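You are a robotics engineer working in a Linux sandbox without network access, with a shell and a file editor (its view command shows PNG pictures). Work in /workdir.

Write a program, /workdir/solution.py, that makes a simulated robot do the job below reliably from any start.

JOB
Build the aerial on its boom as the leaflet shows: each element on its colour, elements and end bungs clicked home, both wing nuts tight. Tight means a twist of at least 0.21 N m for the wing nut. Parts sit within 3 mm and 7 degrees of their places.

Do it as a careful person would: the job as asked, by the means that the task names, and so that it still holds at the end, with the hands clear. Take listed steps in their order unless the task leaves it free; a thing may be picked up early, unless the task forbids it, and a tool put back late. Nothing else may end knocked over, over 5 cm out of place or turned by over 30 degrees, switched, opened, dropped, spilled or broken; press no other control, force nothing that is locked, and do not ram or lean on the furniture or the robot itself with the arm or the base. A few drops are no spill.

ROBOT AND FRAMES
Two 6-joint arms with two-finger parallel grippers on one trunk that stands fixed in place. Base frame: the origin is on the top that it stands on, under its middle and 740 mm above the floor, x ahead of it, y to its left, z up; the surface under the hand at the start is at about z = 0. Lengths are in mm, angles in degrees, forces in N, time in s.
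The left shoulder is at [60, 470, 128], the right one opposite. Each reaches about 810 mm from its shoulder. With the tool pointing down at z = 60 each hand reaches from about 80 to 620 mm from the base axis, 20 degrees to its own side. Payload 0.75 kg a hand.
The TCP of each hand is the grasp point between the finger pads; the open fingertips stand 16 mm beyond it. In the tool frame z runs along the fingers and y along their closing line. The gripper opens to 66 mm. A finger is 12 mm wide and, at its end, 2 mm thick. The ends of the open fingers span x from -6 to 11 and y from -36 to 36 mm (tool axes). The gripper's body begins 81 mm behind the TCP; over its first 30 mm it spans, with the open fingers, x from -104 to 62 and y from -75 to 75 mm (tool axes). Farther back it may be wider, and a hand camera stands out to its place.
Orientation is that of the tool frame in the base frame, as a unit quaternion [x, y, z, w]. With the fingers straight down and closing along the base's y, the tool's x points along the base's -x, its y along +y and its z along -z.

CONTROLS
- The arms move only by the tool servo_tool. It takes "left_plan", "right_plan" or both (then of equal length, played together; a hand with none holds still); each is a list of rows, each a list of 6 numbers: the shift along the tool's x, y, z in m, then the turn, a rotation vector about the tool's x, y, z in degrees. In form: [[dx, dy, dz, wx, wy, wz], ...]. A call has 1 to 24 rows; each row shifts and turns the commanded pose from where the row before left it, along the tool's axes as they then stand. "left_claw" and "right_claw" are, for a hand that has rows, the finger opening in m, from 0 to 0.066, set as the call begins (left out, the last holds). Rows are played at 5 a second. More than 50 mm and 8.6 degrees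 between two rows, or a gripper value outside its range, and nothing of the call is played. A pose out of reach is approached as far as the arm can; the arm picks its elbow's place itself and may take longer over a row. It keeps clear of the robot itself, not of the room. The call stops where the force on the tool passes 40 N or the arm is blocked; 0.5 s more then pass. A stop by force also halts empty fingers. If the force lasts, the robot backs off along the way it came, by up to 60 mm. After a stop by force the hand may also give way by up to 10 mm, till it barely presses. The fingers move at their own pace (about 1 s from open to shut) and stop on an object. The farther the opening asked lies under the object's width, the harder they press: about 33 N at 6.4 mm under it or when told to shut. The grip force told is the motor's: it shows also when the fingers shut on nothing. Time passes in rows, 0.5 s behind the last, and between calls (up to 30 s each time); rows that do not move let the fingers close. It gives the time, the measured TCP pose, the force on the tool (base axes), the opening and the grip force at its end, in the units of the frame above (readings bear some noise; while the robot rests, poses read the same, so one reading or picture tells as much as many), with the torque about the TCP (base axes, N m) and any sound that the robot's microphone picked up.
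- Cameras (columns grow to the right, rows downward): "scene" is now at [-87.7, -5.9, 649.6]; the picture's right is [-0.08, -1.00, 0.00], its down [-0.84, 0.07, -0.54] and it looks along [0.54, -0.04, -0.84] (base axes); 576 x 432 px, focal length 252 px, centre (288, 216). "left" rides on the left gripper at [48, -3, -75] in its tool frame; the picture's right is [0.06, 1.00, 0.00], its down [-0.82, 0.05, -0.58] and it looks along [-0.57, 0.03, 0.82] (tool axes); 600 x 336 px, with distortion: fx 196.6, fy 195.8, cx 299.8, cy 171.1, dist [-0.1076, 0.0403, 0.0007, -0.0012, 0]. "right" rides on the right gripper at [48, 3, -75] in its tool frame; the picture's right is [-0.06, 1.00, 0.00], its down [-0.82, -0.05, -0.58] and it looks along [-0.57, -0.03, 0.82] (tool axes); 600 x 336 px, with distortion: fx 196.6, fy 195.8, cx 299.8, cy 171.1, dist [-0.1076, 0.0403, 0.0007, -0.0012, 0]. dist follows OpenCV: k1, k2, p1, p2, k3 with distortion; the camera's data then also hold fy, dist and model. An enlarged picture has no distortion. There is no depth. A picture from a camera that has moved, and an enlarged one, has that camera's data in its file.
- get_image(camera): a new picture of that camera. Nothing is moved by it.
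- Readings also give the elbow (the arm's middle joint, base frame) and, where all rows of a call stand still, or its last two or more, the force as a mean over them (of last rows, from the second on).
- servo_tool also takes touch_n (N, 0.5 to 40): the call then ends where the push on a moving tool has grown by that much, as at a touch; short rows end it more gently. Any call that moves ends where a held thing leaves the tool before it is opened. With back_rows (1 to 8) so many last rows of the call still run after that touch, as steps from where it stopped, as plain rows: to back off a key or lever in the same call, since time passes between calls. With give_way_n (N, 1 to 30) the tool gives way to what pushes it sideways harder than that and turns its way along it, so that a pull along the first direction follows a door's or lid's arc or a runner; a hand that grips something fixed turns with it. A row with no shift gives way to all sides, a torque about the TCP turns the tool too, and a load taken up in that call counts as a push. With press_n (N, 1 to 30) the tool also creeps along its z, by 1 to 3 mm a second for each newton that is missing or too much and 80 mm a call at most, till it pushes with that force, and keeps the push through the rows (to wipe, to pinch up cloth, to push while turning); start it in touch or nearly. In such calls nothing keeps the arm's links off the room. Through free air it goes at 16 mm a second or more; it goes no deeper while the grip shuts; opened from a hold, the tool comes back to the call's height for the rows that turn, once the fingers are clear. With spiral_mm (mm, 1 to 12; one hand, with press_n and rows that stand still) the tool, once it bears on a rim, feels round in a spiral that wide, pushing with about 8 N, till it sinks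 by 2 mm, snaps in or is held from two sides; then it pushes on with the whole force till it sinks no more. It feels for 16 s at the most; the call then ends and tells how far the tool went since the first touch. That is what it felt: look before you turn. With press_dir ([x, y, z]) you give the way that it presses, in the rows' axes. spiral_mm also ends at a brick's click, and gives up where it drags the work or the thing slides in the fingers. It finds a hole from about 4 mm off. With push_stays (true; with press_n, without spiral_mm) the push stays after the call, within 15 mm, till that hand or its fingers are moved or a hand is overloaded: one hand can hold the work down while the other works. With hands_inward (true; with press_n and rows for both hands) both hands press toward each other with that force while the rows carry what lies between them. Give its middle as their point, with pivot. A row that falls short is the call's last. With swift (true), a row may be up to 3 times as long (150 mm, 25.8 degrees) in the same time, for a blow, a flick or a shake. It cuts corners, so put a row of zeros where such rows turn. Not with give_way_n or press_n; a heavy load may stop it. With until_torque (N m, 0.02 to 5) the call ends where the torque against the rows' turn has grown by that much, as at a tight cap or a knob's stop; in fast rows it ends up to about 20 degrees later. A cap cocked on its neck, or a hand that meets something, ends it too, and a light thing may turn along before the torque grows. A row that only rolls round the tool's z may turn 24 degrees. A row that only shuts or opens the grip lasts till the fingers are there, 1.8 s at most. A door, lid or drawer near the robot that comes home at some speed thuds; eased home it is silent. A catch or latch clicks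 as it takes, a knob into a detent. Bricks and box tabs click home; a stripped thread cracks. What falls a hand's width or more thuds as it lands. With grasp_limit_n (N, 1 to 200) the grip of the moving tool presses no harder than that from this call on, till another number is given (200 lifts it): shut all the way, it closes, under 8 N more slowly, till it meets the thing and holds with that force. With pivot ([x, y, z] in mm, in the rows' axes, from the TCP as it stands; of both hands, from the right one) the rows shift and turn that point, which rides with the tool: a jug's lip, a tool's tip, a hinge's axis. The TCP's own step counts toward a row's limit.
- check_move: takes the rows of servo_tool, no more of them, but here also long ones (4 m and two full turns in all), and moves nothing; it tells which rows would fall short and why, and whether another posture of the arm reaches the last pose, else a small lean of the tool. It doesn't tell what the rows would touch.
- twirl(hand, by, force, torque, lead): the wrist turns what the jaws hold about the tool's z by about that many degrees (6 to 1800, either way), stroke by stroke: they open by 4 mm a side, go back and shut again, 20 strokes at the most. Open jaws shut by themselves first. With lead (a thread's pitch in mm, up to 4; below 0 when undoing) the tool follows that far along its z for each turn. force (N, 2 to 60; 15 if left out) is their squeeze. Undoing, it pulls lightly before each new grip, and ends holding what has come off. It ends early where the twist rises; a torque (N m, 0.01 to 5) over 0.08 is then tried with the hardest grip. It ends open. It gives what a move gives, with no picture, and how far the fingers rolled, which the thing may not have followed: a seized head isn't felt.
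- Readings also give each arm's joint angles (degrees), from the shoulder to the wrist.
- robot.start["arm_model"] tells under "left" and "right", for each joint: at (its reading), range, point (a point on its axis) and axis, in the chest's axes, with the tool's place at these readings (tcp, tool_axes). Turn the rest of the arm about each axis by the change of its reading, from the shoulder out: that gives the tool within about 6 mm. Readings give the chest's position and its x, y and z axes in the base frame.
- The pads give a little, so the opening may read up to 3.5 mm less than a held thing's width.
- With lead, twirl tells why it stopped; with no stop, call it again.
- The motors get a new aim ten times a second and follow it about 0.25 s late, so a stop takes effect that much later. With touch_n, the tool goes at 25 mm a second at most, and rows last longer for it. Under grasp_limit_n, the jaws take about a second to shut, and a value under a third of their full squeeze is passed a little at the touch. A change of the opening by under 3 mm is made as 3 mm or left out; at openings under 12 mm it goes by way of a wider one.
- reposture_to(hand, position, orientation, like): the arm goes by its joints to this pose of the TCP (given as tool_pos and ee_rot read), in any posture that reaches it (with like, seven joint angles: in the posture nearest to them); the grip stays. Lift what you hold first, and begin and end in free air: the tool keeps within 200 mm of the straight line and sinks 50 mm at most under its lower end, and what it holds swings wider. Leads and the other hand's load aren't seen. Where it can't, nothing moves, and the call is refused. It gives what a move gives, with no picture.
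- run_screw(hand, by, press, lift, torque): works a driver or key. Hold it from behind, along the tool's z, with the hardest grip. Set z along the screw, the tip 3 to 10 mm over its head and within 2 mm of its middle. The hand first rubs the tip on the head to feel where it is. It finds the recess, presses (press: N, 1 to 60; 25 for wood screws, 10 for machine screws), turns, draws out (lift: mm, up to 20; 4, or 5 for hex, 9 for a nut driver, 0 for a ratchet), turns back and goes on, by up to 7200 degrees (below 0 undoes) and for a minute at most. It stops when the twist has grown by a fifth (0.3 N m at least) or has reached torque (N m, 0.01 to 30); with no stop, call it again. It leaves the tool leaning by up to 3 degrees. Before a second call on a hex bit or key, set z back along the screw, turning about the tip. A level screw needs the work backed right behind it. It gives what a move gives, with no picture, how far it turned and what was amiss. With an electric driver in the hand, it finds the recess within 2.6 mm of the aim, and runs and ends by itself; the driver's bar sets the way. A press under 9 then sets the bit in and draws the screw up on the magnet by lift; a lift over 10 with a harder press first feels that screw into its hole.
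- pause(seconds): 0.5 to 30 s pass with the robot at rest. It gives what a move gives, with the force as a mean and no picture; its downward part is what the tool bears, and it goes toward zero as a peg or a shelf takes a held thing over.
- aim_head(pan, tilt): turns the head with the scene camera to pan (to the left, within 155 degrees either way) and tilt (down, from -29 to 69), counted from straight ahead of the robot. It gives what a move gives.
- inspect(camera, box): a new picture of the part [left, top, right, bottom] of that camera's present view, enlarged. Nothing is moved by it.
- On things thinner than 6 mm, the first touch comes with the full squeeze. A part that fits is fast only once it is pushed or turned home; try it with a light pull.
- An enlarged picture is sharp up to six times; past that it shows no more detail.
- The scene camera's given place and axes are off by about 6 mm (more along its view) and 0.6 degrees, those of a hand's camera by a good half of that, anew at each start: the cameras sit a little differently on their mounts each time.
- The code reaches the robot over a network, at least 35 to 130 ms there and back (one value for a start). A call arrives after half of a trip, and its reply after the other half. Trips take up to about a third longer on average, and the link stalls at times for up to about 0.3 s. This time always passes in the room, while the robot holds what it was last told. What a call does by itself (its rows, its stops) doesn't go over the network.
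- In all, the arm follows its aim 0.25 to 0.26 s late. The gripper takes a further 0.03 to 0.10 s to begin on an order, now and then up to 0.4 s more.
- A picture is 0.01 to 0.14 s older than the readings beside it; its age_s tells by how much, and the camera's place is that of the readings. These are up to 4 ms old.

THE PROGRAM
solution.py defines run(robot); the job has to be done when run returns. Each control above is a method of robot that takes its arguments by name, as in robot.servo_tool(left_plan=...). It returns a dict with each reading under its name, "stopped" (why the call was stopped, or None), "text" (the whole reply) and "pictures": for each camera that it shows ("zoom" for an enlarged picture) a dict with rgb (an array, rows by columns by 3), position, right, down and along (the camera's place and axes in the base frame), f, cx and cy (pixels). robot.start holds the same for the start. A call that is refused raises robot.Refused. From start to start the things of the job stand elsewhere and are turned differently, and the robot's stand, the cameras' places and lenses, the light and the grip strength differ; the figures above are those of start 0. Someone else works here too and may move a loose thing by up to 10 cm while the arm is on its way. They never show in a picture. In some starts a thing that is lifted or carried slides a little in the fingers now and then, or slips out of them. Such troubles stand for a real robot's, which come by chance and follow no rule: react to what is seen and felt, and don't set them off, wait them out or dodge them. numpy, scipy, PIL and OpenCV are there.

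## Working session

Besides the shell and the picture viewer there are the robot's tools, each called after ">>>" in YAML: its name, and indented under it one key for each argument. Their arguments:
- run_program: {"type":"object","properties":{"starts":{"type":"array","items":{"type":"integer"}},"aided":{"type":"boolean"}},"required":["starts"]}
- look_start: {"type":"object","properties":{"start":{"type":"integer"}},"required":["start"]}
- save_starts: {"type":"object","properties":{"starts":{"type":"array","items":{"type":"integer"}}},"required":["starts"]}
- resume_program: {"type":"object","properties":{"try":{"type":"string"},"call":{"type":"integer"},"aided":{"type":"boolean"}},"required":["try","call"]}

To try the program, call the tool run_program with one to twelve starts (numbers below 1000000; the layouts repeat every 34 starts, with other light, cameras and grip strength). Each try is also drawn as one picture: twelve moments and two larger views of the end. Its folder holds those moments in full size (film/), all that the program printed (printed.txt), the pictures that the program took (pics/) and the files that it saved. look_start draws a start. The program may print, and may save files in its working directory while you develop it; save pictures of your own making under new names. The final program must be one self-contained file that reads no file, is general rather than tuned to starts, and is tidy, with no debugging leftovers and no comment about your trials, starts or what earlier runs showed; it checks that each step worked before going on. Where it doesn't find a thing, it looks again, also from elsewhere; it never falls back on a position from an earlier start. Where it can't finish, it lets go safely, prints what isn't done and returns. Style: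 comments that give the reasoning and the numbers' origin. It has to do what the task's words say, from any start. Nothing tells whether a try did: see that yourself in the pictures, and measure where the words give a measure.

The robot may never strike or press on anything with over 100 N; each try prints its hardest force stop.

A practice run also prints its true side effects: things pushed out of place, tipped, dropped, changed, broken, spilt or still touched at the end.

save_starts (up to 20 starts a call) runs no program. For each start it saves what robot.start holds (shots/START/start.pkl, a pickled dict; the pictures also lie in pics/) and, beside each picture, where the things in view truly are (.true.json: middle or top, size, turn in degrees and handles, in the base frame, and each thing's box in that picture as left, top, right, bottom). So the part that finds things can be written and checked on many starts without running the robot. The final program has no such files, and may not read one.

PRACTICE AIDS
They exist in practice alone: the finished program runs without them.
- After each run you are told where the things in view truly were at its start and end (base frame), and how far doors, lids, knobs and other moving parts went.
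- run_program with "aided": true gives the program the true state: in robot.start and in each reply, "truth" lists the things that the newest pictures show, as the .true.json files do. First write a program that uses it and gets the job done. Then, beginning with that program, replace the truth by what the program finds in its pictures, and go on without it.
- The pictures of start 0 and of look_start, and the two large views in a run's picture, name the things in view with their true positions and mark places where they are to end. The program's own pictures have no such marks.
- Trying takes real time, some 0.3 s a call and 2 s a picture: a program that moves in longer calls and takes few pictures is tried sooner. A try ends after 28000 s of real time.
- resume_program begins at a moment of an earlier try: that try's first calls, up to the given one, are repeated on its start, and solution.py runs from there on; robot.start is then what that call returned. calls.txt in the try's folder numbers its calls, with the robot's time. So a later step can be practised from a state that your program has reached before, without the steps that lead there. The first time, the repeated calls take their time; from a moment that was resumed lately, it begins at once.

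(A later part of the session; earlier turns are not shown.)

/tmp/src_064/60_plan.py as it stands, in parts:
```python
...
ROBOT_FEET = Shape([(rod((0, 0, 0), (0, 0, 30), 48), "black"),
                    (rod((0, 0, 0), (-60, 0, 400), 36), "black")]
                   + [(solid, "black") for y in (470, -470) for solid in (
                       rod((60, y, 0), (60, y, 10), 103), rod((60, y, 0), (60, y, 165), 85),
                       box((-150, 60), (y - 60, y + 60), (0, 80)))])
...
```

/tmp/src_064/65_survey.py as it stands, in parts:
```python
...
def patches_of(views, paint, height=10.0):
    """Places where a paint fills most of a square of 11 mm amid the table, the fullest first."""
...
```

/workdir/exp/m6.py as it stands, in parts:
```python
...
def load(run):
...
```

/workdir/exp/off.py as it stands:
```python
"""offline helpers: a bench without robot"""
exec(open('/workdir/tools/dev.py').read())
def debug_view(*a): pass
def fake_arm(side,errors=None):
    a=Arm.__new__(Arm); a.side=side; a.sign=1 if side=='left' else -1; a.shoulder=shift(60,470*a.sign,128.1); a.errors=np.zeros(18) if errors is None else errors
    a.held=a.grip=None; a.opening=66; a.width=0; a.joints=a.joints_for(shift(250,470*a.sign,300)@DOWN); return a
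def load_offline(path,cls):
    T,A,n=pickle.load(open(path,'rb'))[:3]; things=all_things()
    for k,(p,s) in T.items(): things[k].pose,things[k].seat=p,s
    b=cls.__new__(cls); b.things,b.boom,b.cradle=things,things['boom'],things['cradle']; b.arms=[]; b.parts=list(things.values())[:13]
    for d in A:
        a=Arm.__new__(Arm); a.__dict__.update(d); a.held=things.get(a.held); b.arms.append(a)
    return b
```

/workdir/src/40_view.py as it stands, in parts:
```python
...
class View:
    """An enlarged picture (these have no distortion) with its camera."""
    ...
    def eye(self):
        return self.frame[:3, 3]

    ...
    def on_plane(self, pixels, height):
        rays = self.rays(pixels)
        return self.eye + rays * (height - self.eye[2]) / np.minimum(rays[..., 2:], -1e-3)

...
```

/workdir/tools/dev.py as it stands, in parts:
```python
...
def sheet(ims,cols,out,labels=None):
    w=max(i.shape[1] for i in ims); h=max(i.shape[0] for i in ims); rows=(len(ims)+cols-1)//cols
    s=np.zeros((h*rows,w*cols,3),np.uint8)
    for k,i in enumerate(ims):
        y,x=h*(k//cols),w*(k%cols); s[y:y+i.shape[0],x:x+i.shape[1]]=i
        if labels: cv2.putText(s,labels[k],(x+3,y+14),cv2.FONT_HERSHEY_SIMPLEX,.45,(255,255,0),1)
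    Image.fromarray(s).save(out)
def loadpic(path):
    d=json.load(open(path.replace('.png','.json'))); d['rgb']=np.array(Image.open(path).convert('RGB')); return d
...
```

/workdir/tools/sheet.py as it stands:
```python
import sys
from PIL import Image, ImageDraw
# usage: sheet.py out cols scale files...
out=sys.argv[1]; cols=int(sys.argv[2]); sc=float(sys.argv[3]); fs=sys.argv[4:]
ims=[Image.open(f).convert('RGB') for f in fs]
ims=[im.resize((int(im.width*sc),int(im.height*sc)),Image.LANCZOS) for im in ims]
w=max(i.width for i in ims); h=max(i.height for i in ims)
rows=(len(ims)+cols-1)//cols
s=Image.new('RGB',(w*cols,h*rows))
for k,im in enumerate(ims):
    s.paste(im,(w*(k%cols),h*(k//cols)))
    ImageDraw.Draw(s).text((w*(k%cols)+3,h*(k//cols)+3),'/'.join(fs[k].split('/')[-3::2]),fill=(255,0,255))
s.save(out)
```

```bash
cd /workdir; cat src/30_parts.py
```

```text
# ---------------------------------------------------------------------------------------------
# The parts, measured from close pictures. Each has its origin under its hole (or its middle),
# z up and x along the boom, as it sits when the aerial is built.
# ---------------------------------------------------------------------------------------------

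SIDES = (1, -1)
UP = (0, 0, 1)
ELEMENT_LENGTHS = {"red": 176, "yellow": 164, "green": 152, "blue": 140, "white": 128}

# The boom's origin is on the table under its middle; x points to the white band.
BOOM_END, BOOM_TOP, BOOM_AXIS = 240.0, 45.0, 37.5
BANDS = {colour: -1.0 + 47.25 * k for k, colour in enumerate(ELEMENT_LENGTHS)}
LONG_STUD, SHORT_STUD = (-69.4, 83.0), (-183.2, 60.0)         # x, and the height of the tip


def element_shape(colour):
    half = ELEMENT_LENGTHS[colour] / 2
    solids = [(box(18, 22, (13.5, 24), 1.0), colour), (box(18, 22, (9, 13.5), 0.3), colour),
              (rod((0, 8 - half, 18.6), (0, half - 8, 18.6), 3), "rod")]
    for s in SIDES:
        leg = [(s * 11, 0), (s * 11, 9), (s * 8, 9), (s * 8, 2), (s * 9.5, 0)]
        solids += [(plate(leg, 0, (-9, 9)), colour),
                   (rod((0, s * (half - 8), 18.6), (0, s * half, 18.6), 3.2), colour)]
    return Shape(solids, [(ring((0, 0, 9), UP, 3.1), (0, 0, -1))])


def nut_shape():
    wing = np.array([(6, 2.45), (12, 5), (16.5, 13.1), (14.5, 18.1), (9.4, 17.6), (4.8, 9)])
    solids = [(rod((0, 0, 0), (0, 0, 9.1), 6.8, 24), "steel")]
    solids += [(plate(wing * (s, 1), 1, (-1.7, 1.7)), "steel") for s in SIDES]
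    return Shape(solids, [(ring((0, 0, 0), UP, 3.9), (0, 0, -1)), (ring((0, 0, 9.1), UP, 2.9), UP)])


def bung_shape():
    """Unlike the others, this has its origin under its head, with the spigot along z."""
    spigot = np.vstack([box(9.7, 9.7, (14, 22.2)), box(7.8, 7.8, (24.1, 24.2))[1::2]])
    return Shape([(box(17, 17, (0, 14), 1.5), "black"), (spigot, "black")])


def drilled_shape(width, height, paint):
    return Shape([(box(width, width, (0, height)), paint)], [(ring((0, 0, height), UP, 3.3), UP)])


def dipole_shape():
    solids = [(box(44, 44, (9, 13), 0.3), "black")]
    bend = np.radians(np.linspace(0, 180, 7))
    for s in SIDES:
        rib = [(s * 14, 13), (s * 16.6, 13), (s * 16.6, 18.1), (s * 14.8, 18.1)]
        solids += [(plate(rib, axis, (-12.1, 12.1)), "black") for axis in (0, 1)]
        solids += [(box(44, (s * 8.1, s * 11.1), (0, 9)), "black"),
                   (rod((s * 14.1, -97.5, 10), (s * 14.1, 97.5, 10), 3), "rod")]
        arc = np.c_[14.1 * np.cos(bend), s * (97.5 + 14.1 * np.sin(bend)), np.full(7, 10.0)]
        solids += [(rod(a, b, 3, 12), "rod") for a, b in zip(arc, arc[1:])]
    return Shape(solids, [(ring((0, 0, 13), UP, 3.4), UP)])


def reflector_shape():
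    solids = [(box((-18, 50), 22, (9, 13.5)), "black"),
              (box((36.5, 46.5), 22, (13.5, 84), 1.0), "black")]
    solids += [(box((-18, 50), (s * 8, s * 11), (0, 9)), "black") for s in SIDES]
    for z in (22, 50, 78):
        solids.append((rod((41.5, -118, z), (41.5, 118, z), 3), "rod"))
        solids += [(rod((41.5, s * 118, z), (41.5, s * 125, z), 3.2), "black") for s in SIDES]
    return Shape(solids, [(ring((0, 0, 13.5), UP, 3.3), UP)])


def stud_solid(x, tip):
    """Both are 5 mm thick. The long one ends in a dome, the short one in a chamfer."""
    dome = [(2.5, 2.5), (1.6, 2.3), (0.8, 1.8), (0.2, 1.0), (0, 0)]
    end = dome if (x, tip) == LONG_STUD else [(0.9, 2.5), (0, 1.6)]
    return np.vstack([ring((x, 0, tip - back), UP, radius)
                      for back, radius in [(tip - BOOM_TOP, 2.5)] + end]), "steel"


def boom_shape():
    solids = [(box(2 * BOOM_END, 15, (30, BOOM_TOP), 0.4), "steel"),
              stud_solid(*LONG_STUD), stud_solid(*SHORT_STUD)]
    for colour, x in BANDS.items():
        peg = np.vstack([rod((x, 0, BOOM_TOP), (x, 0, 47), 2.1), ring((x, 0, 49), UP, 1.3)])
        solids += [(box((x - 11.7, x + 11.7), 15.2, (29.9, 45.1)), colour), (peg, "steel")]
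    mouth = 5.4 * np.array([(-1, -1), (1, -1), (1, 1), (-1, 1)]) + (0, BOOM_AXIS)
    return Shape(solids, [(plate(mouth, 0, (s * BOOM_END,)), (s, 0, 0)) for s in SIDES])


def cradle_shape():
    solids = [(box(450, 23.5, (0, 9.5), 1.0), "wood")]
    for s in SIDES:
        solids.append((box((s * 208, s * 224), 60, (0, 30), 1.0), "wood"))
        solids += [(box((s * 208, s * 224), (k * 9, k * 18), (30, 42)), "wood") for k in SIDES]
    return Shape(solids)


def finger_solids(opening):
    """In the tool's frame: wedges whose tips, 10 mm wide, stand 16.5 mm beyond the TCP."""
    def section(side, z, xs, ys):
        return [(x, side * (opening / 2 + y), z) for x in xs for y in ys]
    return [(section(s, 16.5, (-2.6, 7.3), (0.1, 2)) + section(s, -53.4, (-27, 21), (6.9, 33.8)),
             "black") for s in SIDES]


@functools.cache
def hand_shape(opening):
    """The whole gripper, for keeping clear. All but the fingers has 4 mm added, as a small error
    of tilt counts for more back there."""
    root = [(-34, -58), (-27, -42), (29, -42), (36, -58), (26, -81), (-26, -81)]
    housing = [(-36, -108), (-83, -84), (-104, -94), (-110, -122), (-72, -146), (-36, -139)]
    camera = [(34, -80), (55, -68), (69, -84), (55, -103), (34, -98)]
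    body = [plate(root, 1, (s * (opening / 2 + 3), s * (opening / 2 + 36))) for s in SIDES]
    body += [box((-40, 37), 158, (-132, -77)), plate(housing, 1, (-28, 28)),
             plate(camera, 1, (-20, 20)), box((-44, 58), 90, (-240, -128))]
    return Shape(finger_solids(opening) + [(points, "black") for points in body])


def leaflet_shape():
    """A folded card that stands on the table, its front toward -x."""
    return Shape([(plate([(-96, 0), (96, 0), (0, 265)], 1, (-210, 210)), "white")])


# A hold is the tool's pose in the part's frame, and the width that the fingers close on.
# `use` is "mount" for the hold that fits the part, "move" for one that turns it over or hands
# it on, "free" for one that only gets it out of a tight place, and "drag" for one that does so
# along the table, being unsafe for lifting.
Hold = collections.namedtuple("Hold", "tool width use")
FINGERTIPS = (2.3, 0, 16.5)         # the middle between their ends, in the tool's frame
X, Y, Z = np.eye(3)


def holds(tips, closing, approach, width, use="move", leans=()):
    """Both ways round of a hold whose fingertips end at `tips`. Leant about the closing line,
    it also reaches parts that lie far out or under something."""
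    approach = approach / np.linalg.norm(approach)
    for across, lean in itertools.product((closing, -closing), (0, *leans)):
        tool = shift(*tips)
        tool[:3, :3] = np.column_stack([np.cross(across, approach), across, approach])
        tool = tool @ turn(*lean * Y * (across @ closing)) @ inv(shift(*FINGERTIPS))
        yield Hold(tool, width, "free" if lean and use != "drag" else use)


class Kind:
    """What parts of one sort share. `folds` is how many turns about z look alike, and `rests`
    are the turns that put each stable face down; the hands lay it on the first `lays` of these."""

    def __init__(self, shape, folds=1, rests=(turn(),), hold_lists=(), spacing=3.0, roll=0.0,
                 lays=2):
        self.shape, self.cloud, self.roll = shape, shape.cloud(spacing), roll
        main = Shape([(shape.solids[0], "")])
        self.core = main.middle + 0.7 * (main.cloud(4.0) - main.middle)
        self.alike = [turn(z=360 * k / folds) for k in range(folds)]
        self.holds = list(itertools.chain(*hold_lists))
        self.rests = [self.on_table(rest) for rest in rests]
        self.lays = self.rests[:lays]

    def on_table(self, pose):
        """The pose, turned like this one, that lies on the table, its middle over the origin."""
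        pose = shift(*-carry(pose, self.shape.middle)) @ pose
        return raised(pose, -carry(pose, self.shape.corners)[:, 2].min())

    def nearest(self, pose, like):
        """Of the poses that look the same as this one, the nearest to `like`."""
        return min((pose @ way for way in self.alike), key=lambda other: apart(other, like)[1])


# A part is turned over by a slanted hold: taken with the hand leaning 45 degrees one way, it is
# put down with the hand leaning 45 degrees the other. Fingertips end 2 mm or more off the table.
LEANS = (18, -18, 32, -32)


def element_kind(colour):
    hold_lists = [holds((0, 0, 12), X, -Z, 18, "mount", LEANS),
                  holds((2.5, 0, 2), Y, -X - Z, 22), holds((-5, 0, 5.5), Y, -X, 22, leans=(18, 32)),
                  holds((-2, 0, 8), Y, Z - X, 22)]
    for along in (34, -34, 52, -52):
        hold_lists += [holds((-6, along, 18.6), Z, -X, 6, "free", (20, -20)),
                       holds((0, along, 11), X, -Z, 6, "free")]
    return Kind(element_shape(colour), 2, [turn(), turn(y=-90), turn(x=180)], hold_lists)


def nut_kind():
    """Pinched from tip to tip a wing nut rocks and shoots out, so that is only for dragging it.
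    It is mounted by its boss, and turned over by one wing, whose edges are parallel, 8.2 mm apart
    and 29 degrees off its axis. A finger also fits between the wings, to take the boss's ends."""
    steep = (20, -20, 35, -35, 48, -48)
    hold_lists = [holds((0, 0, 2.5), Y, -Z, 13.6, "mount", LEANS),
                  holds((0, 0.5, 4.8), Z, -Y, 9.6, "free", (15, -15)),
                  holds((0, -3.5, 10.5), X, -Y, 33, "drag", steep)]
    for side in SIDES:
        across, _, along = turn(y=29 * side)[:3, :3].T
        middle = 3.95 * side * across
        hold_lists += [holds(middle + 14.5 * along - 1.5 * Y, across, -Y - 1.15 * along, 8.2),
                       holds(middle + 17.5 * along - 3.5 * Y, across, -Y, 8.2, leans=(18, 32))]
        for lean in steep:      # if it has rolled, the fingers' lowest corner goes to the low tip
            level, up, ahead = (turn(z=17 * side) @ turn(x=lean))[:3, :3].T
            corner = carry(turn(z=17 * side), (0, -6, 12.5))
            hold_lists.append(holds(corner - 5 * np.sign(lean) * ahead, level, -up, 32.5, "drag"))
    # On its side it mostly rolls, by 17 degrees either way, till a wing touches the table. It can
    # also stand on the lower edge of one wing.
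    rests = [turn()] + [turn(x=90) @ turn(z=roll) for roll in (17, -17, 0)]
    return Kind(nut_shape(), 2, rests + [turn(x=119.5), turn(y=44)], hold_lists, roll=12, lays=3)


def bung_kind():
    return Kind(bung_shape(), 4, [turn(), turn(x=90)],
                [holds((0, -5, 7), X, -Y, 17, "mount", LEANS), holds((0, -2, 5.5), X, -Y - Z, 17),
                 holds((0, 0, 3.5), X, -Z, 17, leans=LEANS)])


def drilled_kind(width, height, paint):
    """These lie on a side only after a fall."""
    return Kind(drilled_shape(width, height, paint), 4, [turn(), turn(x=90)],
                [holds((0, 0, 6), X, -Z, width, "mount", LEANS),
                 holds((0, 0, height / 3), X, -Y - Z, width),
                 holds((0, 0, height / 2), X, -Y, width, leans=LEANS)])


def dipole_kind():
    return Kind(dipole_shape(), 2, hold_lists=[holds((0, 0, 4), Y, -Z, 44, "mount", (9, -9)),
                                               holds((0, 0, 5), X, -Z, 44, "free", LEANS)])


def reflector_kind():
    """It is mounted by its upright. If it falls on its back, it is righted by its foot."""
    return Kind(reflector_shape(), 1, [turn(), turn(y=87.5)],
                [holds((41.5, 0, 62), X, -Z, 10, "mount", LEANS),
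                 holds((12, 0, 6), Y, X - Z, 22, "free", (8, -8))])


# Where a part belongs: the poses in the boom's frame that will do, the height of the tip of the
# peg or stud that it goes over, and the height in the part at which the hole for that begins.
Home = collections.namedtuple("Home", "seats tip roof", defaults=(None, None))


class Thing:
    def __init__(self, name, kind, home=None):
        self.name, self.kind, self.shape, self.home = name, kind, kind.shape, home
        self.on_stud = home is not None and home.tip in (LONG_STUD[1], SHORT_STUD[1])
        self.pose = None                # in the base frame; None while it is not found
        self.seat = None                # its pose in the boom's frame, once it is mounted
        self.done = False               # mounted, and tight if it is a nut
        self.last_seen = None           # where its middle was before it was lost
        self.fallen = False             # whether it may lie propped on something since then
        self.mirages = []               # places where it seemed to be, but a hand didn't see it
        self.tries = collections.Counter()      # of each grip, since it was last in a hand

    @property
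    def middle(self):
        return carry(self.pose, self.shape.middle)

    @property
    def rests(self):
        if not self.fallen:
            return self.kind.rests
        return [self.kind.on_table(turn(x, y) @ rest) for rest in self.kind.rests
                for x, y in ((0, 0), (17, 0), (-17, 0), (10, 22), (-10, 22), (10, -22), (-10, -22))]

    def spread(self, pose):
        """How far it may be from a rough pose on the table; a round part can roll too."""
        axis = np.r_[0, 0, 0, pose[:3, 2]]
        deviations = (12, 12, 20, 8, 8, 6) if self.fallen else (6, 6, 2, 1.5, 1.5, 6)
        return np.diag(np.square(deviations)) + self.kind.roll ** 2 * np.outer(axis, axis)

    def lose(self, mirage=False):
        """Only the long parts can catch on the boom if they fall."""
        self.fallen |= (self.shape.radius > 40
                        and carry(self.pose, self.shape.corners)[:, 2].min() > 15)
        self.last_seen, self.pose, self.seat, self.done = self.middle, None, None, False
        self.mirages += [self.last_seen] * mirage


def all_things():
    """The parts in the leaflet's order, then what stays where it is."""
    def part(name, kind, seat, *peg):
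        return Thing(name, kind, Home([seat @ way for way in kind.alike], *peg))

    def on_stud(name, kind, stud, z, roof):
        return part(name, kind, shift(stud[0], 0, z), stud[1], roof)

    bung, nut = bung_kind(), nut_kind()
    things = [part(name, bung, shift(side * (BOOM_END + 14), 0, BOOM_AXIS) @ turn(y=-90 * side))
              for name, side in zip(("first bung", "second bung"), SIDES)]
    things += [part(colour + " element", element_kind(colour), shift(x, 0, 36), 49, 9)
               for colour, x in BANDS.items()]
    things += [on_stud("dipole", dipole_kind(), LONG_STUD, 36, 9),
               on_stud("block", drilled_kind(26, 16.7, "brass"), LONG_STUD, 49, 0),
               on_stud("cover", drilled_kind(41, 21.8, "orange"), LONG_STUD, 49, 19),
               on_stud("reflector", reflector_kind(), SHORT_STUD, 36, 9)]
    # A nut slides 6.5 mm down its stud before the thread takes; its wings may stand any way.
    things += [Thing(name, nut, Home([shift(x, 0, tip - 6.5) @ turn(z=yaw)
                                      for yaw in range(0, 360, 45)], tip, 0))
               for name, (x, tip) in (("first nut", LONG_STUD), ("second nut", SHORT_STUD))]
    things += [Thing("boom", Kind(boom_shape())), Thing("cradle", Kind(cradle_shape())),
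               Thing("leaflet", Kind(leaflet_shape(), spacing=8.0))]
    return {thing.name: thing for thing in things}
```

```bash
cd /workdir; ls runs/064_start22/pics | grep png | sort -n | tail -8; ls runs/064_start22/film; python3 tools/sheet.py /tmp/s.png 2 0.7 runs/064_start22/pics/1311_zoom.png runs/064_start22/pics/1314_zoom.png runs/064_start22/pics/1297_zoom.png runs/064_start22/pics/1300_zoom.png
```

```text
1372_zoom.png
1373_zoom.png
1374_zoom.png
1375_zoom.png
1376_zoom.png
1377_zoom.png
1381_zoom.png
1384_zoom.png
00_0s.png
01_53s.png
02_107s.png
03_242s.png
04_386s.png
05_589s.png
06_815s.png
07_1003s.png
08_1247s.png
09_1714s.png
10_2111s.png
11_2556s.pngTraceback (most recent call last):
  File "/workdir/tools/sheet.py", line 5, in <module>
    ims=[Image.open(f).convert('RGB') for f in fs]
         ~~~~~~~~~~^^^
    fp = builtins.open(filename, "rb")
FileNotFoundError: [Errno 2] No such file or directory: 'runs/064_start22/pics/1311_zoom.png'
```

```bash
cd /workdir; python3 tools/sheet.py /tmp/s.png 2 0.7 runs/064_start22/pics/1381_zoom.png runs/064_start22/pics/1384_zoom.png runs/064_start22/film/11_2556s.png; cat runs/064_start22/pics/1384_zoom.json
```

```text
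{"position": [573.2, -137.0, 115.2], "right": [-0.3204, -0.947, 0.0226], "down": [-0.7918, 0.2808, 0.5423], "along": [-0.52, 0.1558, -0.8399], "f": 737.7, "cx": 366.2, "cy": 305.4, "age_s": 0.021}
```

View /tmp/s.png

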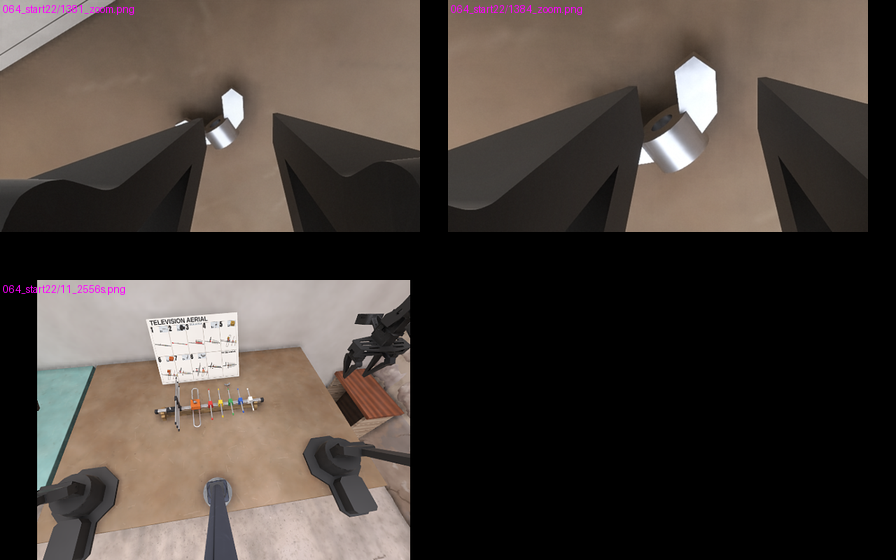

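```bash
cd /workdir; cat shots/29/pics/*scene*.true.json | python3 -c "
import json,sys
d=json.load(sys.stdin)
for t in (d if isinstance(d,list) else d.get('things',d)): print(t)" | cut -c1-200; ls shots; cat > /tmp/b.py <<'E'
import json,glob,numpy as np
seen={}
for f in glob.glob('/workdir/shots/*/pics/*.true.json'):
    n=int(f.split('/')[3]); d=json.load(open(f))
    for t in (d if isinstance(d,list) else d.get('things',d)):
        seen.setdefault(n%34,{})[(t['name'],tuple(t['centre']))]=t
for n in sorted(seen):
    ts=[t for t in seen[n].values() if t['name'] not in('leaflet','aerial boom')]
    c=np.array([t['centre'] for t in ts])
    print(n,len(ts),'x',c[:,0].min(),c[:,0].max(),'y',c[:,1].min(),c[:,1].max(),[ (t['name'],t['centre'][:2]) for t in ts if t['centre'][0]<100])
E
python3 /tmp/b.py; cat src/40_view.py | sed -n 1,80p
```

```text
{'name': 'loop dipole', 'centre': [398.0, 196.0, 9.0], 'size': [44.0, 229.0, 18.0], 'yaw': 14.0, 'tilt': 0, 'foot_top_z': [0.0, 18.0], 'box': [114, 173, 193, 216]}
{'name': 'brass matching block', 'centre': [230.0, -57.0, 9.0], 'size': [26.0, 26.0, 17.0], 'yaw': -158.0, 'tilt': 0, 'foot_top_z': [0.0, 17.0], 'box': [254, 211, 268, 225]}
{'name': 'orange rain cover', 'centre': [132.0, -132.0, 11.0], 'size': [41.0, 41.0, 22.0], 'yaw': 168.0, 'tilt': 0, 'foot_top_z': [0.0, 22.0], 'box': [291, 232, 310, 252]}
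{'name': 'three-rod reflector', 'centre': [128.0, 155.0, 42.0], 'size': [68.0, 250.0, 84.0], 'yaw': -82.0, 'tilt': 0, 'foot_top_z': [0.0, 84.0], 'box': [169, 221, 216, 327]}
{'name': 'red element', 'centre': [255.0, -560.0, 9.0], 'size': [18.0, 176.0, 24.0], 'yaw': -28.0, 'tilt': 90, 'foot_top_z': [0.0, 18.0], 'box': [391, 154, 453, 166]}
{'name': 'yellow element', 'centre': [-17.0, -180.0, 9.0], 'size': [18.0, 164.0, 24.0], 'yaw': -144.0, 'tilt': 90, 'foot_top_z': [0.0, 18.0], 'box': [325, 265, 362, 326]}
{'name': 'green element', 'centre': [191.0, -355.0, 9.0], 'size': [18.0, 152.0, 24.0], 'yaw': -175.0, 'tilt': 90, 'foot_top_z': [0.0, 18.0], 'box': [345, 189, 395, 211]}
{'name': 'blue element', 'centre': [474.0, -334.0, 9.0], 'size': [18.0, 140.0, 24.0], 'yaw': 88.0, 'tilt': 90, 'foot_top_z': [0.0, 18.0], 'box': [312, 112, 329, 145]}
{'name': 'white element', 'centre': [423.0, -445.0, 9.0], 'size': [18.0, 128.0, 24.0], 'yaw': 122.0, 'tilt': 90, 'foot_top_z': [0.0, 18.0], 'box': [342, 121, 378, 142]}
{'name': 'wing nut', 'centre': [254.0, -266.0, 7.0], 'size': [33.0, 14.0, 18.0], 'yaw': 7.0, 'tilt': 90, 'foot_top_z': [0.0, 14.0], 'box': [326, 184, 335, 193]}
{'name': 'wing nut', 'centre': [272.0, -151.0, 7.0], 'size': [33.0, 14.0, 18.0], 'yaw': -165.0, 'tilt': 90, 'foot_top_z': [0.0, 14.0], 'box': [283, 191, 293, 201]}
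{'name': 'black end bung', 'centre': [147.0, 1.0, 12.0], 'size': [17.0, 17.0, 24.0], 'yaw': -59.0, 'tilt': 180, 'foot_top_z': [0.0, 24.0], 'box': [243, 249, 252, 259]}
{'name': 'black end bung', 'centre': [171.0, 49.0, 12.0], 'size': [17.0, 17.0, 24.0], 'yaw': -92.0, 'tilt': 180, 'foot_top_z': [0.0, 24.0], 'box': [222, 246, 231, 256]}
{'name': 'aerial boom', 'centre': [328.0, -60.0, 56.0], 'size': [480.0, 15.0, 53.0], 'yaw': -90.0, 'tilt': 0, 'foot_top_z': [30.0, 83.0], 'box': [159, 156, 333, 212]}
{'name': 'leaflet', 'centre': [591.0, -68.0, 133.0], 'size': [420.0, 193.0, 265.0], 'yaw': -81.0, 'tilt': 0, 'foot_top_z': [0.0, 265.0], 'box': [134, 7, 303, 170]}
0
1
10
11
12
13
14
15
16
17
18
19
2
22
29
3
30
4
5
6
7
8
9
1 13 x 109.0 514.0 y -521.0 403.0 []
6 13 x 162.0 548.0 y -614.0 354.0 []
15 13 x 44.0 457.0 y -422.0 396.0 [('red element', [44.0, -206.0]), ('black end bung', [95.0, -67.0])]
16 13 x 103.0 595.0 y -508.0 352.0 []
17 13 x 163.0 502.0 y -637.0 283.0 []
19 13 x 120.0 531.0 y -643.0 400.0 []
22 13 x 185.0 568.0 y -479.0 441.0 []
29 13 x -17.0 474.0 y -560.0 196.0 [('yellow element', [-17.0, -180.0])]

# ---------------------------------------------------------------------------------------------
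# Seeing: a shape's pose is found by laying its edges on the edges in a picture
# ---------------------------------------------------------------------------------------------

class View:
    """An enlarged picture (these have no distortion) with its camera."""

    def __init__(self, picture, blockers=()):
        self.rgb = np.asarray(picture["rgb"])
        self.size = np.array(self.rgb.shape[1::-1])
        self.focal = np.array([picture["f"], picture.get("fy", picture["f"])])
        self.centre = np.array([picture["cx"], picture["cy"]]) - 0.5    # in array indices
        axes = np.column_stack([picture[k] for k in ("right", "down", "along")])
        self.frame = shift(*picture["position"])
        self.frame[:3, :3] = Rotation.from_matrix(axes).as_matrix()
        self.blockers = list(blockers)          # (shape, pose, margin) of what may be in the way
        self.slopes, self.masks = {}, None      # worked out when first needed

    @property
    def eye(self):
        return self.frame[:3, 3]

    def project(self, points):
        local = (np.asarray(points, float) - self.eye) @ self.frame[:3, :3]
        return self.centre + self.focal * local[..., :2] / np.maximum(local[..., 2:], 1e-3)

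    def rays(self, pixels):
        flat = (np.asarray(pixels, float) - self.centre) / self.focal
        return np.concatenate([flat, np.ones_like(flat[..., :1])], -1) @ self.frame[:3, :3].T

    def on_plane(self, pixels, height):
        rays = self.rays(pixels)
        return self.eye + rays * (height - self.eye[2]) / np.minimum(rays[..., 2:], -1e-3)

    def scale(self, point):
        """Pixels to the mm at a point."""
        return self.focal[0] / max((point - self.eye) @ self.frame[:3, 2], 10.0)

    def shows(self, points, border=3):
        pixels = self.project(points)
        seen = ((pixels > border) & (pixels < self.size - 1 - border)).all(1)
        for shape, pose, margin in self.blockers:
            back = inv(pose)
            seen[seen] = ~shape.hides(carry(back, points[seen]), carry(back, self.eye), margin)
        return seen

    def slope(self, blur):
        """Gradients along the columns and rows: three of colour, and one of brownness.

        Those of colour are taken over the local brightness, so edges on black parts count too."""
        if blur not in self.slopes:
            image = cv2.GaussianBlur(self.rgb.astype(np.float32), (0, 0), blur)
            grey = cv2.transform(image, np.full((1, 3), 1 / 3))
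            level = cv2.GaussianBlur(grey, (0, 0), 3 * blur) + 25
            # Shadows change the grey level alone, so the two colour differences weigh more.
            mixed = cv2.transform(image,
                                  np.array([[.33, .33, .33], [1.2, -1.2, 0], [.7, .7, -1.4]]))
            layers = cv2.merge([mixed, (image[..., 0] - image[..., 2]) / (grey + 25)])
            gain = cv2.merge([1 / level] * 3 + [np.ones_like(level)])
            self.slopes[blur] = [cv2.Sobel(layers, cv2.CV_32F, *d, scale=blur / 8) * gain
                                 for d in ((1, 0), (0, 1))]
        return self.slopes[blur]


def framing(lens, camera, points, widest=1.0):
    """The box for the closest picture that takes in these points, five times enlarged at most."""
    local = carry(inv(camera), points)
    flat = local[:, :2] / np.maximum(local[:, 2:], 20)
    squares = np.minimum((flat ** 2).sum(1, keepdims=True), 2.0)
    k1, k2 = lens.get("dist", (0, 0))[:2]
    flat = flat * (1 + k1 * squares + k2 * squares ** 2)
    size = np.array(lens["rgb"].shape[1::-1])
    pixels = np.clip(flat * lens["f"] + (lens["cx"], lens["cy"]), 0, size)
    half = size / 2 * np.clip((np.ptp(pixels, axis=0) / size).max(), 1 / 5, widest)
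    centre = np.clip((pixels.min(0) + pixels.max(0)) / 2, half, size - half)
    return [int(round(edge)) for edge in np.r_[centre - half, centre + half]]


class Outline:
```

View /workdir/runs/064_start29/film/11_2556s.png

```text
The path /workdir/runs/064_start29/film/11_2556s.png does not exist. Please provide a valid path.
```

```bash
cd /workdir; python3 tools/sheet.py /tmp/s.png 2 1.3 shots/29/pics/000_scene.png $(ls runs/064_start29/film/11*); cat tools/pl.sh; sed -n 1,200p exp/p2.py
```

```text
#!/bin/bash
cd /workdir; export OMP_NUM_THREADS=1 OPENBLAS_NUM_THREADS=1
(python3 exp/p2.py 0 1 2 3 4 5 6 7 8 9 > /tmp/o1.txt 2>&1 &  python3 exp/p2.py 10 11 12 13 14 15 16 17 18 19 > /tmp/o2.txt 2>&1; wait); cat /tmp/o1.txt /tmp/o2.txt
"""dry run of the job's planning on surveyed layouts"""
exec(open('/workdir/exp/off.py').read())
Builder.look_closely=lambda s,p:None
def dry(st,verbose=True):
    P=pickle.load(open(f'/workdir/exp/sv{st}.pkl','rb')); b=Builder.__new__(Builder); b.things=all_things(); b.arms=[fake_arm(s) for s in('left','right')]
    b.parts=[t for t in b.things.values() if t.home]; b.boom,b.cradle=b.things['boom'],b.things['cradle']
    for k,p in P.items(): b.things[k].pose=p
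    out=[]; T=time.time(); n=0
    for part in b.parts:
        if part.pose is None: part.seat=part.home.seats[0]; b.slide_boom(0); continue
        for it in range(12):
            t=time.time()
            try: moved,m=b.choose(part)
            except Trouble as e: pickle.dump({k:(t.pose,t.seat) for k,t in b.things.items()},open('/tmp/fail%d_%s.pkl'%(st,part.name.replace(' ','_')),'wb')); out.append('FAIL %s'%e); part.seat=part.home.seats[0]; b.slide_boom(0); break
            n+=1; arm=m.arm; note=''
            moved.pose=m.taken; tool=m.taken@m.hold.tool; arm.opening=66; arm.joints=arm.joints_for(shift(250,470*arm.sign,300)@DOWN)
            if b.way_to(arm,tool@shift(z=-LOOK_BACK),opening=0) is None:
                arm.opening=m.hold.width+PLAY
                if b.way_to(arm,tool@shift(z=-LOOK_BACK)) is None: note+='!noway'
            ob=b.obstacles(moved); w=m.drag or ob.way_out(arm,tool,m.hold.width,ob.ways_out(moved)); arm.held,arm.grip,arm.opening=moved,inv(m.hold.tool),m.hold.width
            if leeway(arm.joints_for(w[-1]@tool))<-4: note+='!liftreach'
            arm.joints=arm.joints_for(w[-1]@tool)
            if m.put is None:
                seat=b.seat_for(arm,part,arm.grip,b.things.values()); goal=b.stations(part,seat,arm.grip)[0]
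            else: goal=raised(m.put,45)@inv(arm.grip)
            if '!lift' not in note and b.way_to(arm,goal) is None: note+='!nocarry'
            arm.held=None
            out.append('%s:%s%d%s%s%s%s'%(moved.name.replace('first ','1').replace('second ','2')[:3],arm.side[0],[h is m.hold for h in moved.kind.holds].index(True),'f'*(m.hold.use=='free'),'~'*bool(np.hypot(*(w[-1]@tool-tool)[:2,3])>1 or w[-1][0,0]<.99)+'D'*(m.hold.use=='drag'),'*' if m.put is None else '>(%d,%d)'%tuple(m.put[:2,3]),note)+('[%.0fs]'%(time.time()-t) if time.time()-t>8 else ''))
            if m.put is None: part.seat=seat; b.slide_boom(0); break
            moved.pose=m.put
        else: out.append('LOOP'); part.seat=part.home.seats[0]; b.slide_boom(0)
    print(st,n,'moves %.0fs'%(time.time()-T),' '.join(out),flush=True)
if __name__=='__main__':
    for st in map(int,sys.argv[1:]): dry(st)
```

View /tmp/s.png

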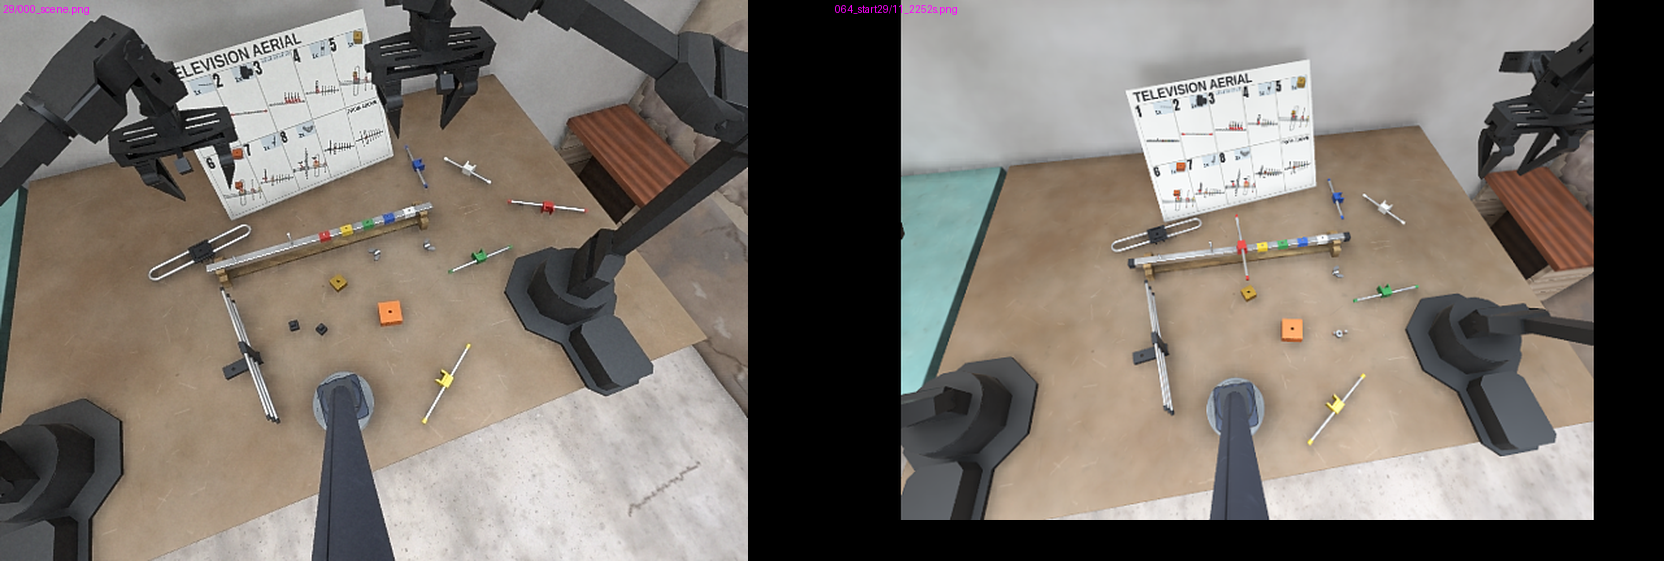

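```bash
cd /workdir; cat tools/dev.py | head -60; cat exp/off.py; cat exp/h1.py | head -40; ls runs/064_start29/pics | grep png | sort -n | head -16 | tr '\n' ' '
```

```text
import glob, pickle, json, time, sys
for f in sorted(glob.glob('/workdir/src/*.py')): exec(compile(open(f).read(),f,'exec'))
np.set_printoptions(precision=2, suppress=True, linewidth=200)
from PIL import Image
def overlay(view,items,k=1):
    im=cv2.resize(view.rgb,None,fx=k,fy=k,interpolation=cv2.INTER_CUBIC).copy()
    for n,(shape,pose) in enumerate(items):
        o=Outline(view,shape,pose,spacing=3/k,limit=3000)
        for u in o.pixels:
            x,y=np.round((u+.5)*k-.5).astype(int); im[y,x]=[(0,255,0),(255,0,255),(0,255,255),(255,255,0)][n%4]
    return im
def sheet(ims,cols,out,labels=None):
    w=max(i.shape[1] for i in ims); h=max(i.shape[0] for i in ims); rows=(len(ims)+cols-1)//cols
    s=np.zeros((h*rows,w*cols,3),np.uint8)
    for k,i in enumerate(ims):
        y,x=h*(k//cols),w*(k%cols); s[y:y+i.shape[0],x:x+i.shape[1]]=i
        if labels: cv2.putText(s,labels[k],(x+3,y+14),cv2.FONT_HERSHEY_SIMPLEX,.45,(255,255,0),1)
    Image.fromarray(s).save(out)
def loadpic(path):
    d=json.load(open(path.replace('.png','.json'))); d['rgb']=np.array(Image.open(path).convert('RGB')); return d
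def tool_of(r,h):
    T=shift(*r[h+'_tool_pos']); T[:3,:3]=Rotation.from_quat(r[h+'_ee_rot']).as_matrix(); return T
def fit_shape(make,par,free,data,iters=4,reach=5):
    """data: list of [view,pose,prior,spread]; fits the free parameters with the poses."""
    for it in range(iters):
        shape=make(par); N=np.eye(len(free))*1/1.0**2; g=np.zeros(len(free)); sup=[]
        dV=[]
        for k in free:
            q=dict(par); q[k]+=1e-3; dV.append((make(q).corners-shape.corners)/1e-3)
        for d in data:
            view,pose,prior,spread=d
            pose,s,_=refine([view],shape,pose,pose,spread,(reach,3)); d[1]=pose; sup.append(s)
            o=Outline(view,shape,pose,spacing=2,limit=3000); off,w=o.edges_near(reach,1.0)
            wd=reach/2 if it<iters-2 else 1.2
            fits=w*np.exp(-.5*(off/wd)**2); pk=np.arange(len(o)),fits.argmax(1); r=off[pk]; w=fits[pk]/20
            cols=[]
            def col(P,e): return ((view.project(P)-o.pixels)*o.normals).sum(1)/e
            for j in range(6): cols.append(col(carry(nudge(pose,np.eye(6)[j]*1e-3),o.points),1e-3))
            for D in dV:
                a,b=D[shape.ends[o.edge]].transpose(1,0,2); cols.append(col(carry(pose,o.points+1e-3*(a+o.share[:,None]*(b-a))),1e-3))
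            J=np.array(cols).T; A=(J.T*w)@J; bb=(J.T*w)@r; A[:6,:6]+=np.diag(1/np.square(spread))
            K=np.linalg.solve(A[:6,:6],A[:6,6:]); N+=A[6:,6:]-A[6:,:6]@K; g+=bb[6:]-K.T@bb[:6]
        st=np.linalg.solve(N,g)
        for k,s in zip(free,st): par[k]+=s
    print({k:(round(float(par[k]),2),round(float(s),2)) for k,s in zip(free,np.sqrt(np.diag(np.linalg.inv(N))))},np.array(sup))
    return make(par)
def load_view(f):
    d=pickle.load(open(f,'rb')); v=View.__new__(View); v.rgb=cv2.imdecode(d['rgb'],1); v.size=np.array(v.rgb.shape[1::-1]); v.focal,v.centre,v.frame=d['focal'],d['centre'],d['frame']
    v.blockers=[(Shape([(s,'') for s in sol]),p,m) for sol,p,m in d['blockers']]; v.slopes={}; v.masks=None; v.label=d['label']; v.pose=d['pose']; return v
def views_of(pattern,word):
    return [load_view(f) for f in sorted(glob.glob(pattern)) if word in pickle.load(open(f,'rb'))['label']]
"""offline helpers: a bench without robot"""
exec(open('/workdir/tools/dev.py').read())
def debug_view(*a): pass
def fake_arm(side,errors=None):
    a=Arm.__new__(Arm); a.side=side; a.sign=1 if side=='left' else -1; a.shoulder=shift(60,470*a.sign,128.1); a.errors=np.zeros(18) if errors is None else errors
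    a.held=a.grip=None; a.opening=66; a.width=0; a.joints=a.joints_for(shift(250,470*a.sign,300)@DOWN); return a
def load_offline(path,cls):
    T,A,n=pickle.load(open(path,'rb'))[:3]; things=all_things()
    for k,(p,s) in T.items(): things[k].pose,things[k].seat=p,s
    b=cls.__new__(cls); b.things,b.boom,b.cradle=things,things['boom'],things['cradle']; b.arms=[]; b.parts=list(things.values())[:13]
    for d in A:
        a=Arm.__new__(Arm); a.__dict__.update(d); a.held=things.get(a.held); b.arms.append(a)
    return b
exec(open('/workdir/tools/dev.py').read()); exec(open('/workdir/exp/state.py').read())
class R:
    def pause(s,**k): return None
def offline(path):
    real=Arm.note; Arm.note=lambda s,r:None
    b=load_state(R(),path); Arm.note=real; return b
000_left.png 000_right.png 000_scene.png 007_scene.png 008_zoom.png 009_zoom.png 010_zoom.png 011_zoom.png 012_zoom.png 013_zoom.png 014_zoom.png 015_zoom.png 016_zoom.png 017_zoom.png 019_zoom.png 020_zoom.png 
```

```bash
cd /workdir; cat > /tmp/c.py <<'E'
exec(open('/workdir/exp/off.py').read())
d='/workdir/runs/064_start29/pics/'
views=[View(loadpic(d+'%03d_zoom.png'%k)) for k in range(8,14)]
for v in views: v.blockers=[(ROBOT_FEET,np.eye(4),0.)]
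print(patches_of(views,'yellow'))
ims=[views[1].rgb]
v=views[1]; ims.append(np.dstack([v.masks['yellow'],v.masks['table'],v.masks['grey']]).astype(np.uint8)*200)
for k in range(14,40):
    try:
        w=View(loadpic(d+'%03d_zoom.png'%k)); c=w.on_plane(w.size/2,10); print(k,c.round())
        if np.linalg.norm(c[:2]-(-17,-180))<50: ims.append(w.rgb); W=w
    except FileNotFoundError: pass
sheet(ims,2,'/tmp/s.png')
E
python3 /tmp/c.py
```

```text
[array([ 336.89, -110.24,   10.  ]), array([223.92, -57.99,  10.  ]), array([ -23.3 , -169.75,   10.  ])]
14 [338. -64.  10.]
15 [601. -34.  10.]
16 [411. 218.  10.]
17 [  74. -557.   10.]
19 [127. 182.  10.]
20 [174.  51.  10.]
22 [147.  -7.  10.]
24 [160. 164.  10.]
26 [133. 144.  10.]
28 [ 10. 135.  10.]
30 [ 437. -737.   10.]
32 [381. 199.  10.]
34 [  56. -570.   10.]
35 [154.  44.  10.]
36 [131.  -8.  10.]
38 [ 409. -690.   10.]
39 [ 248. -569.   10.]
```

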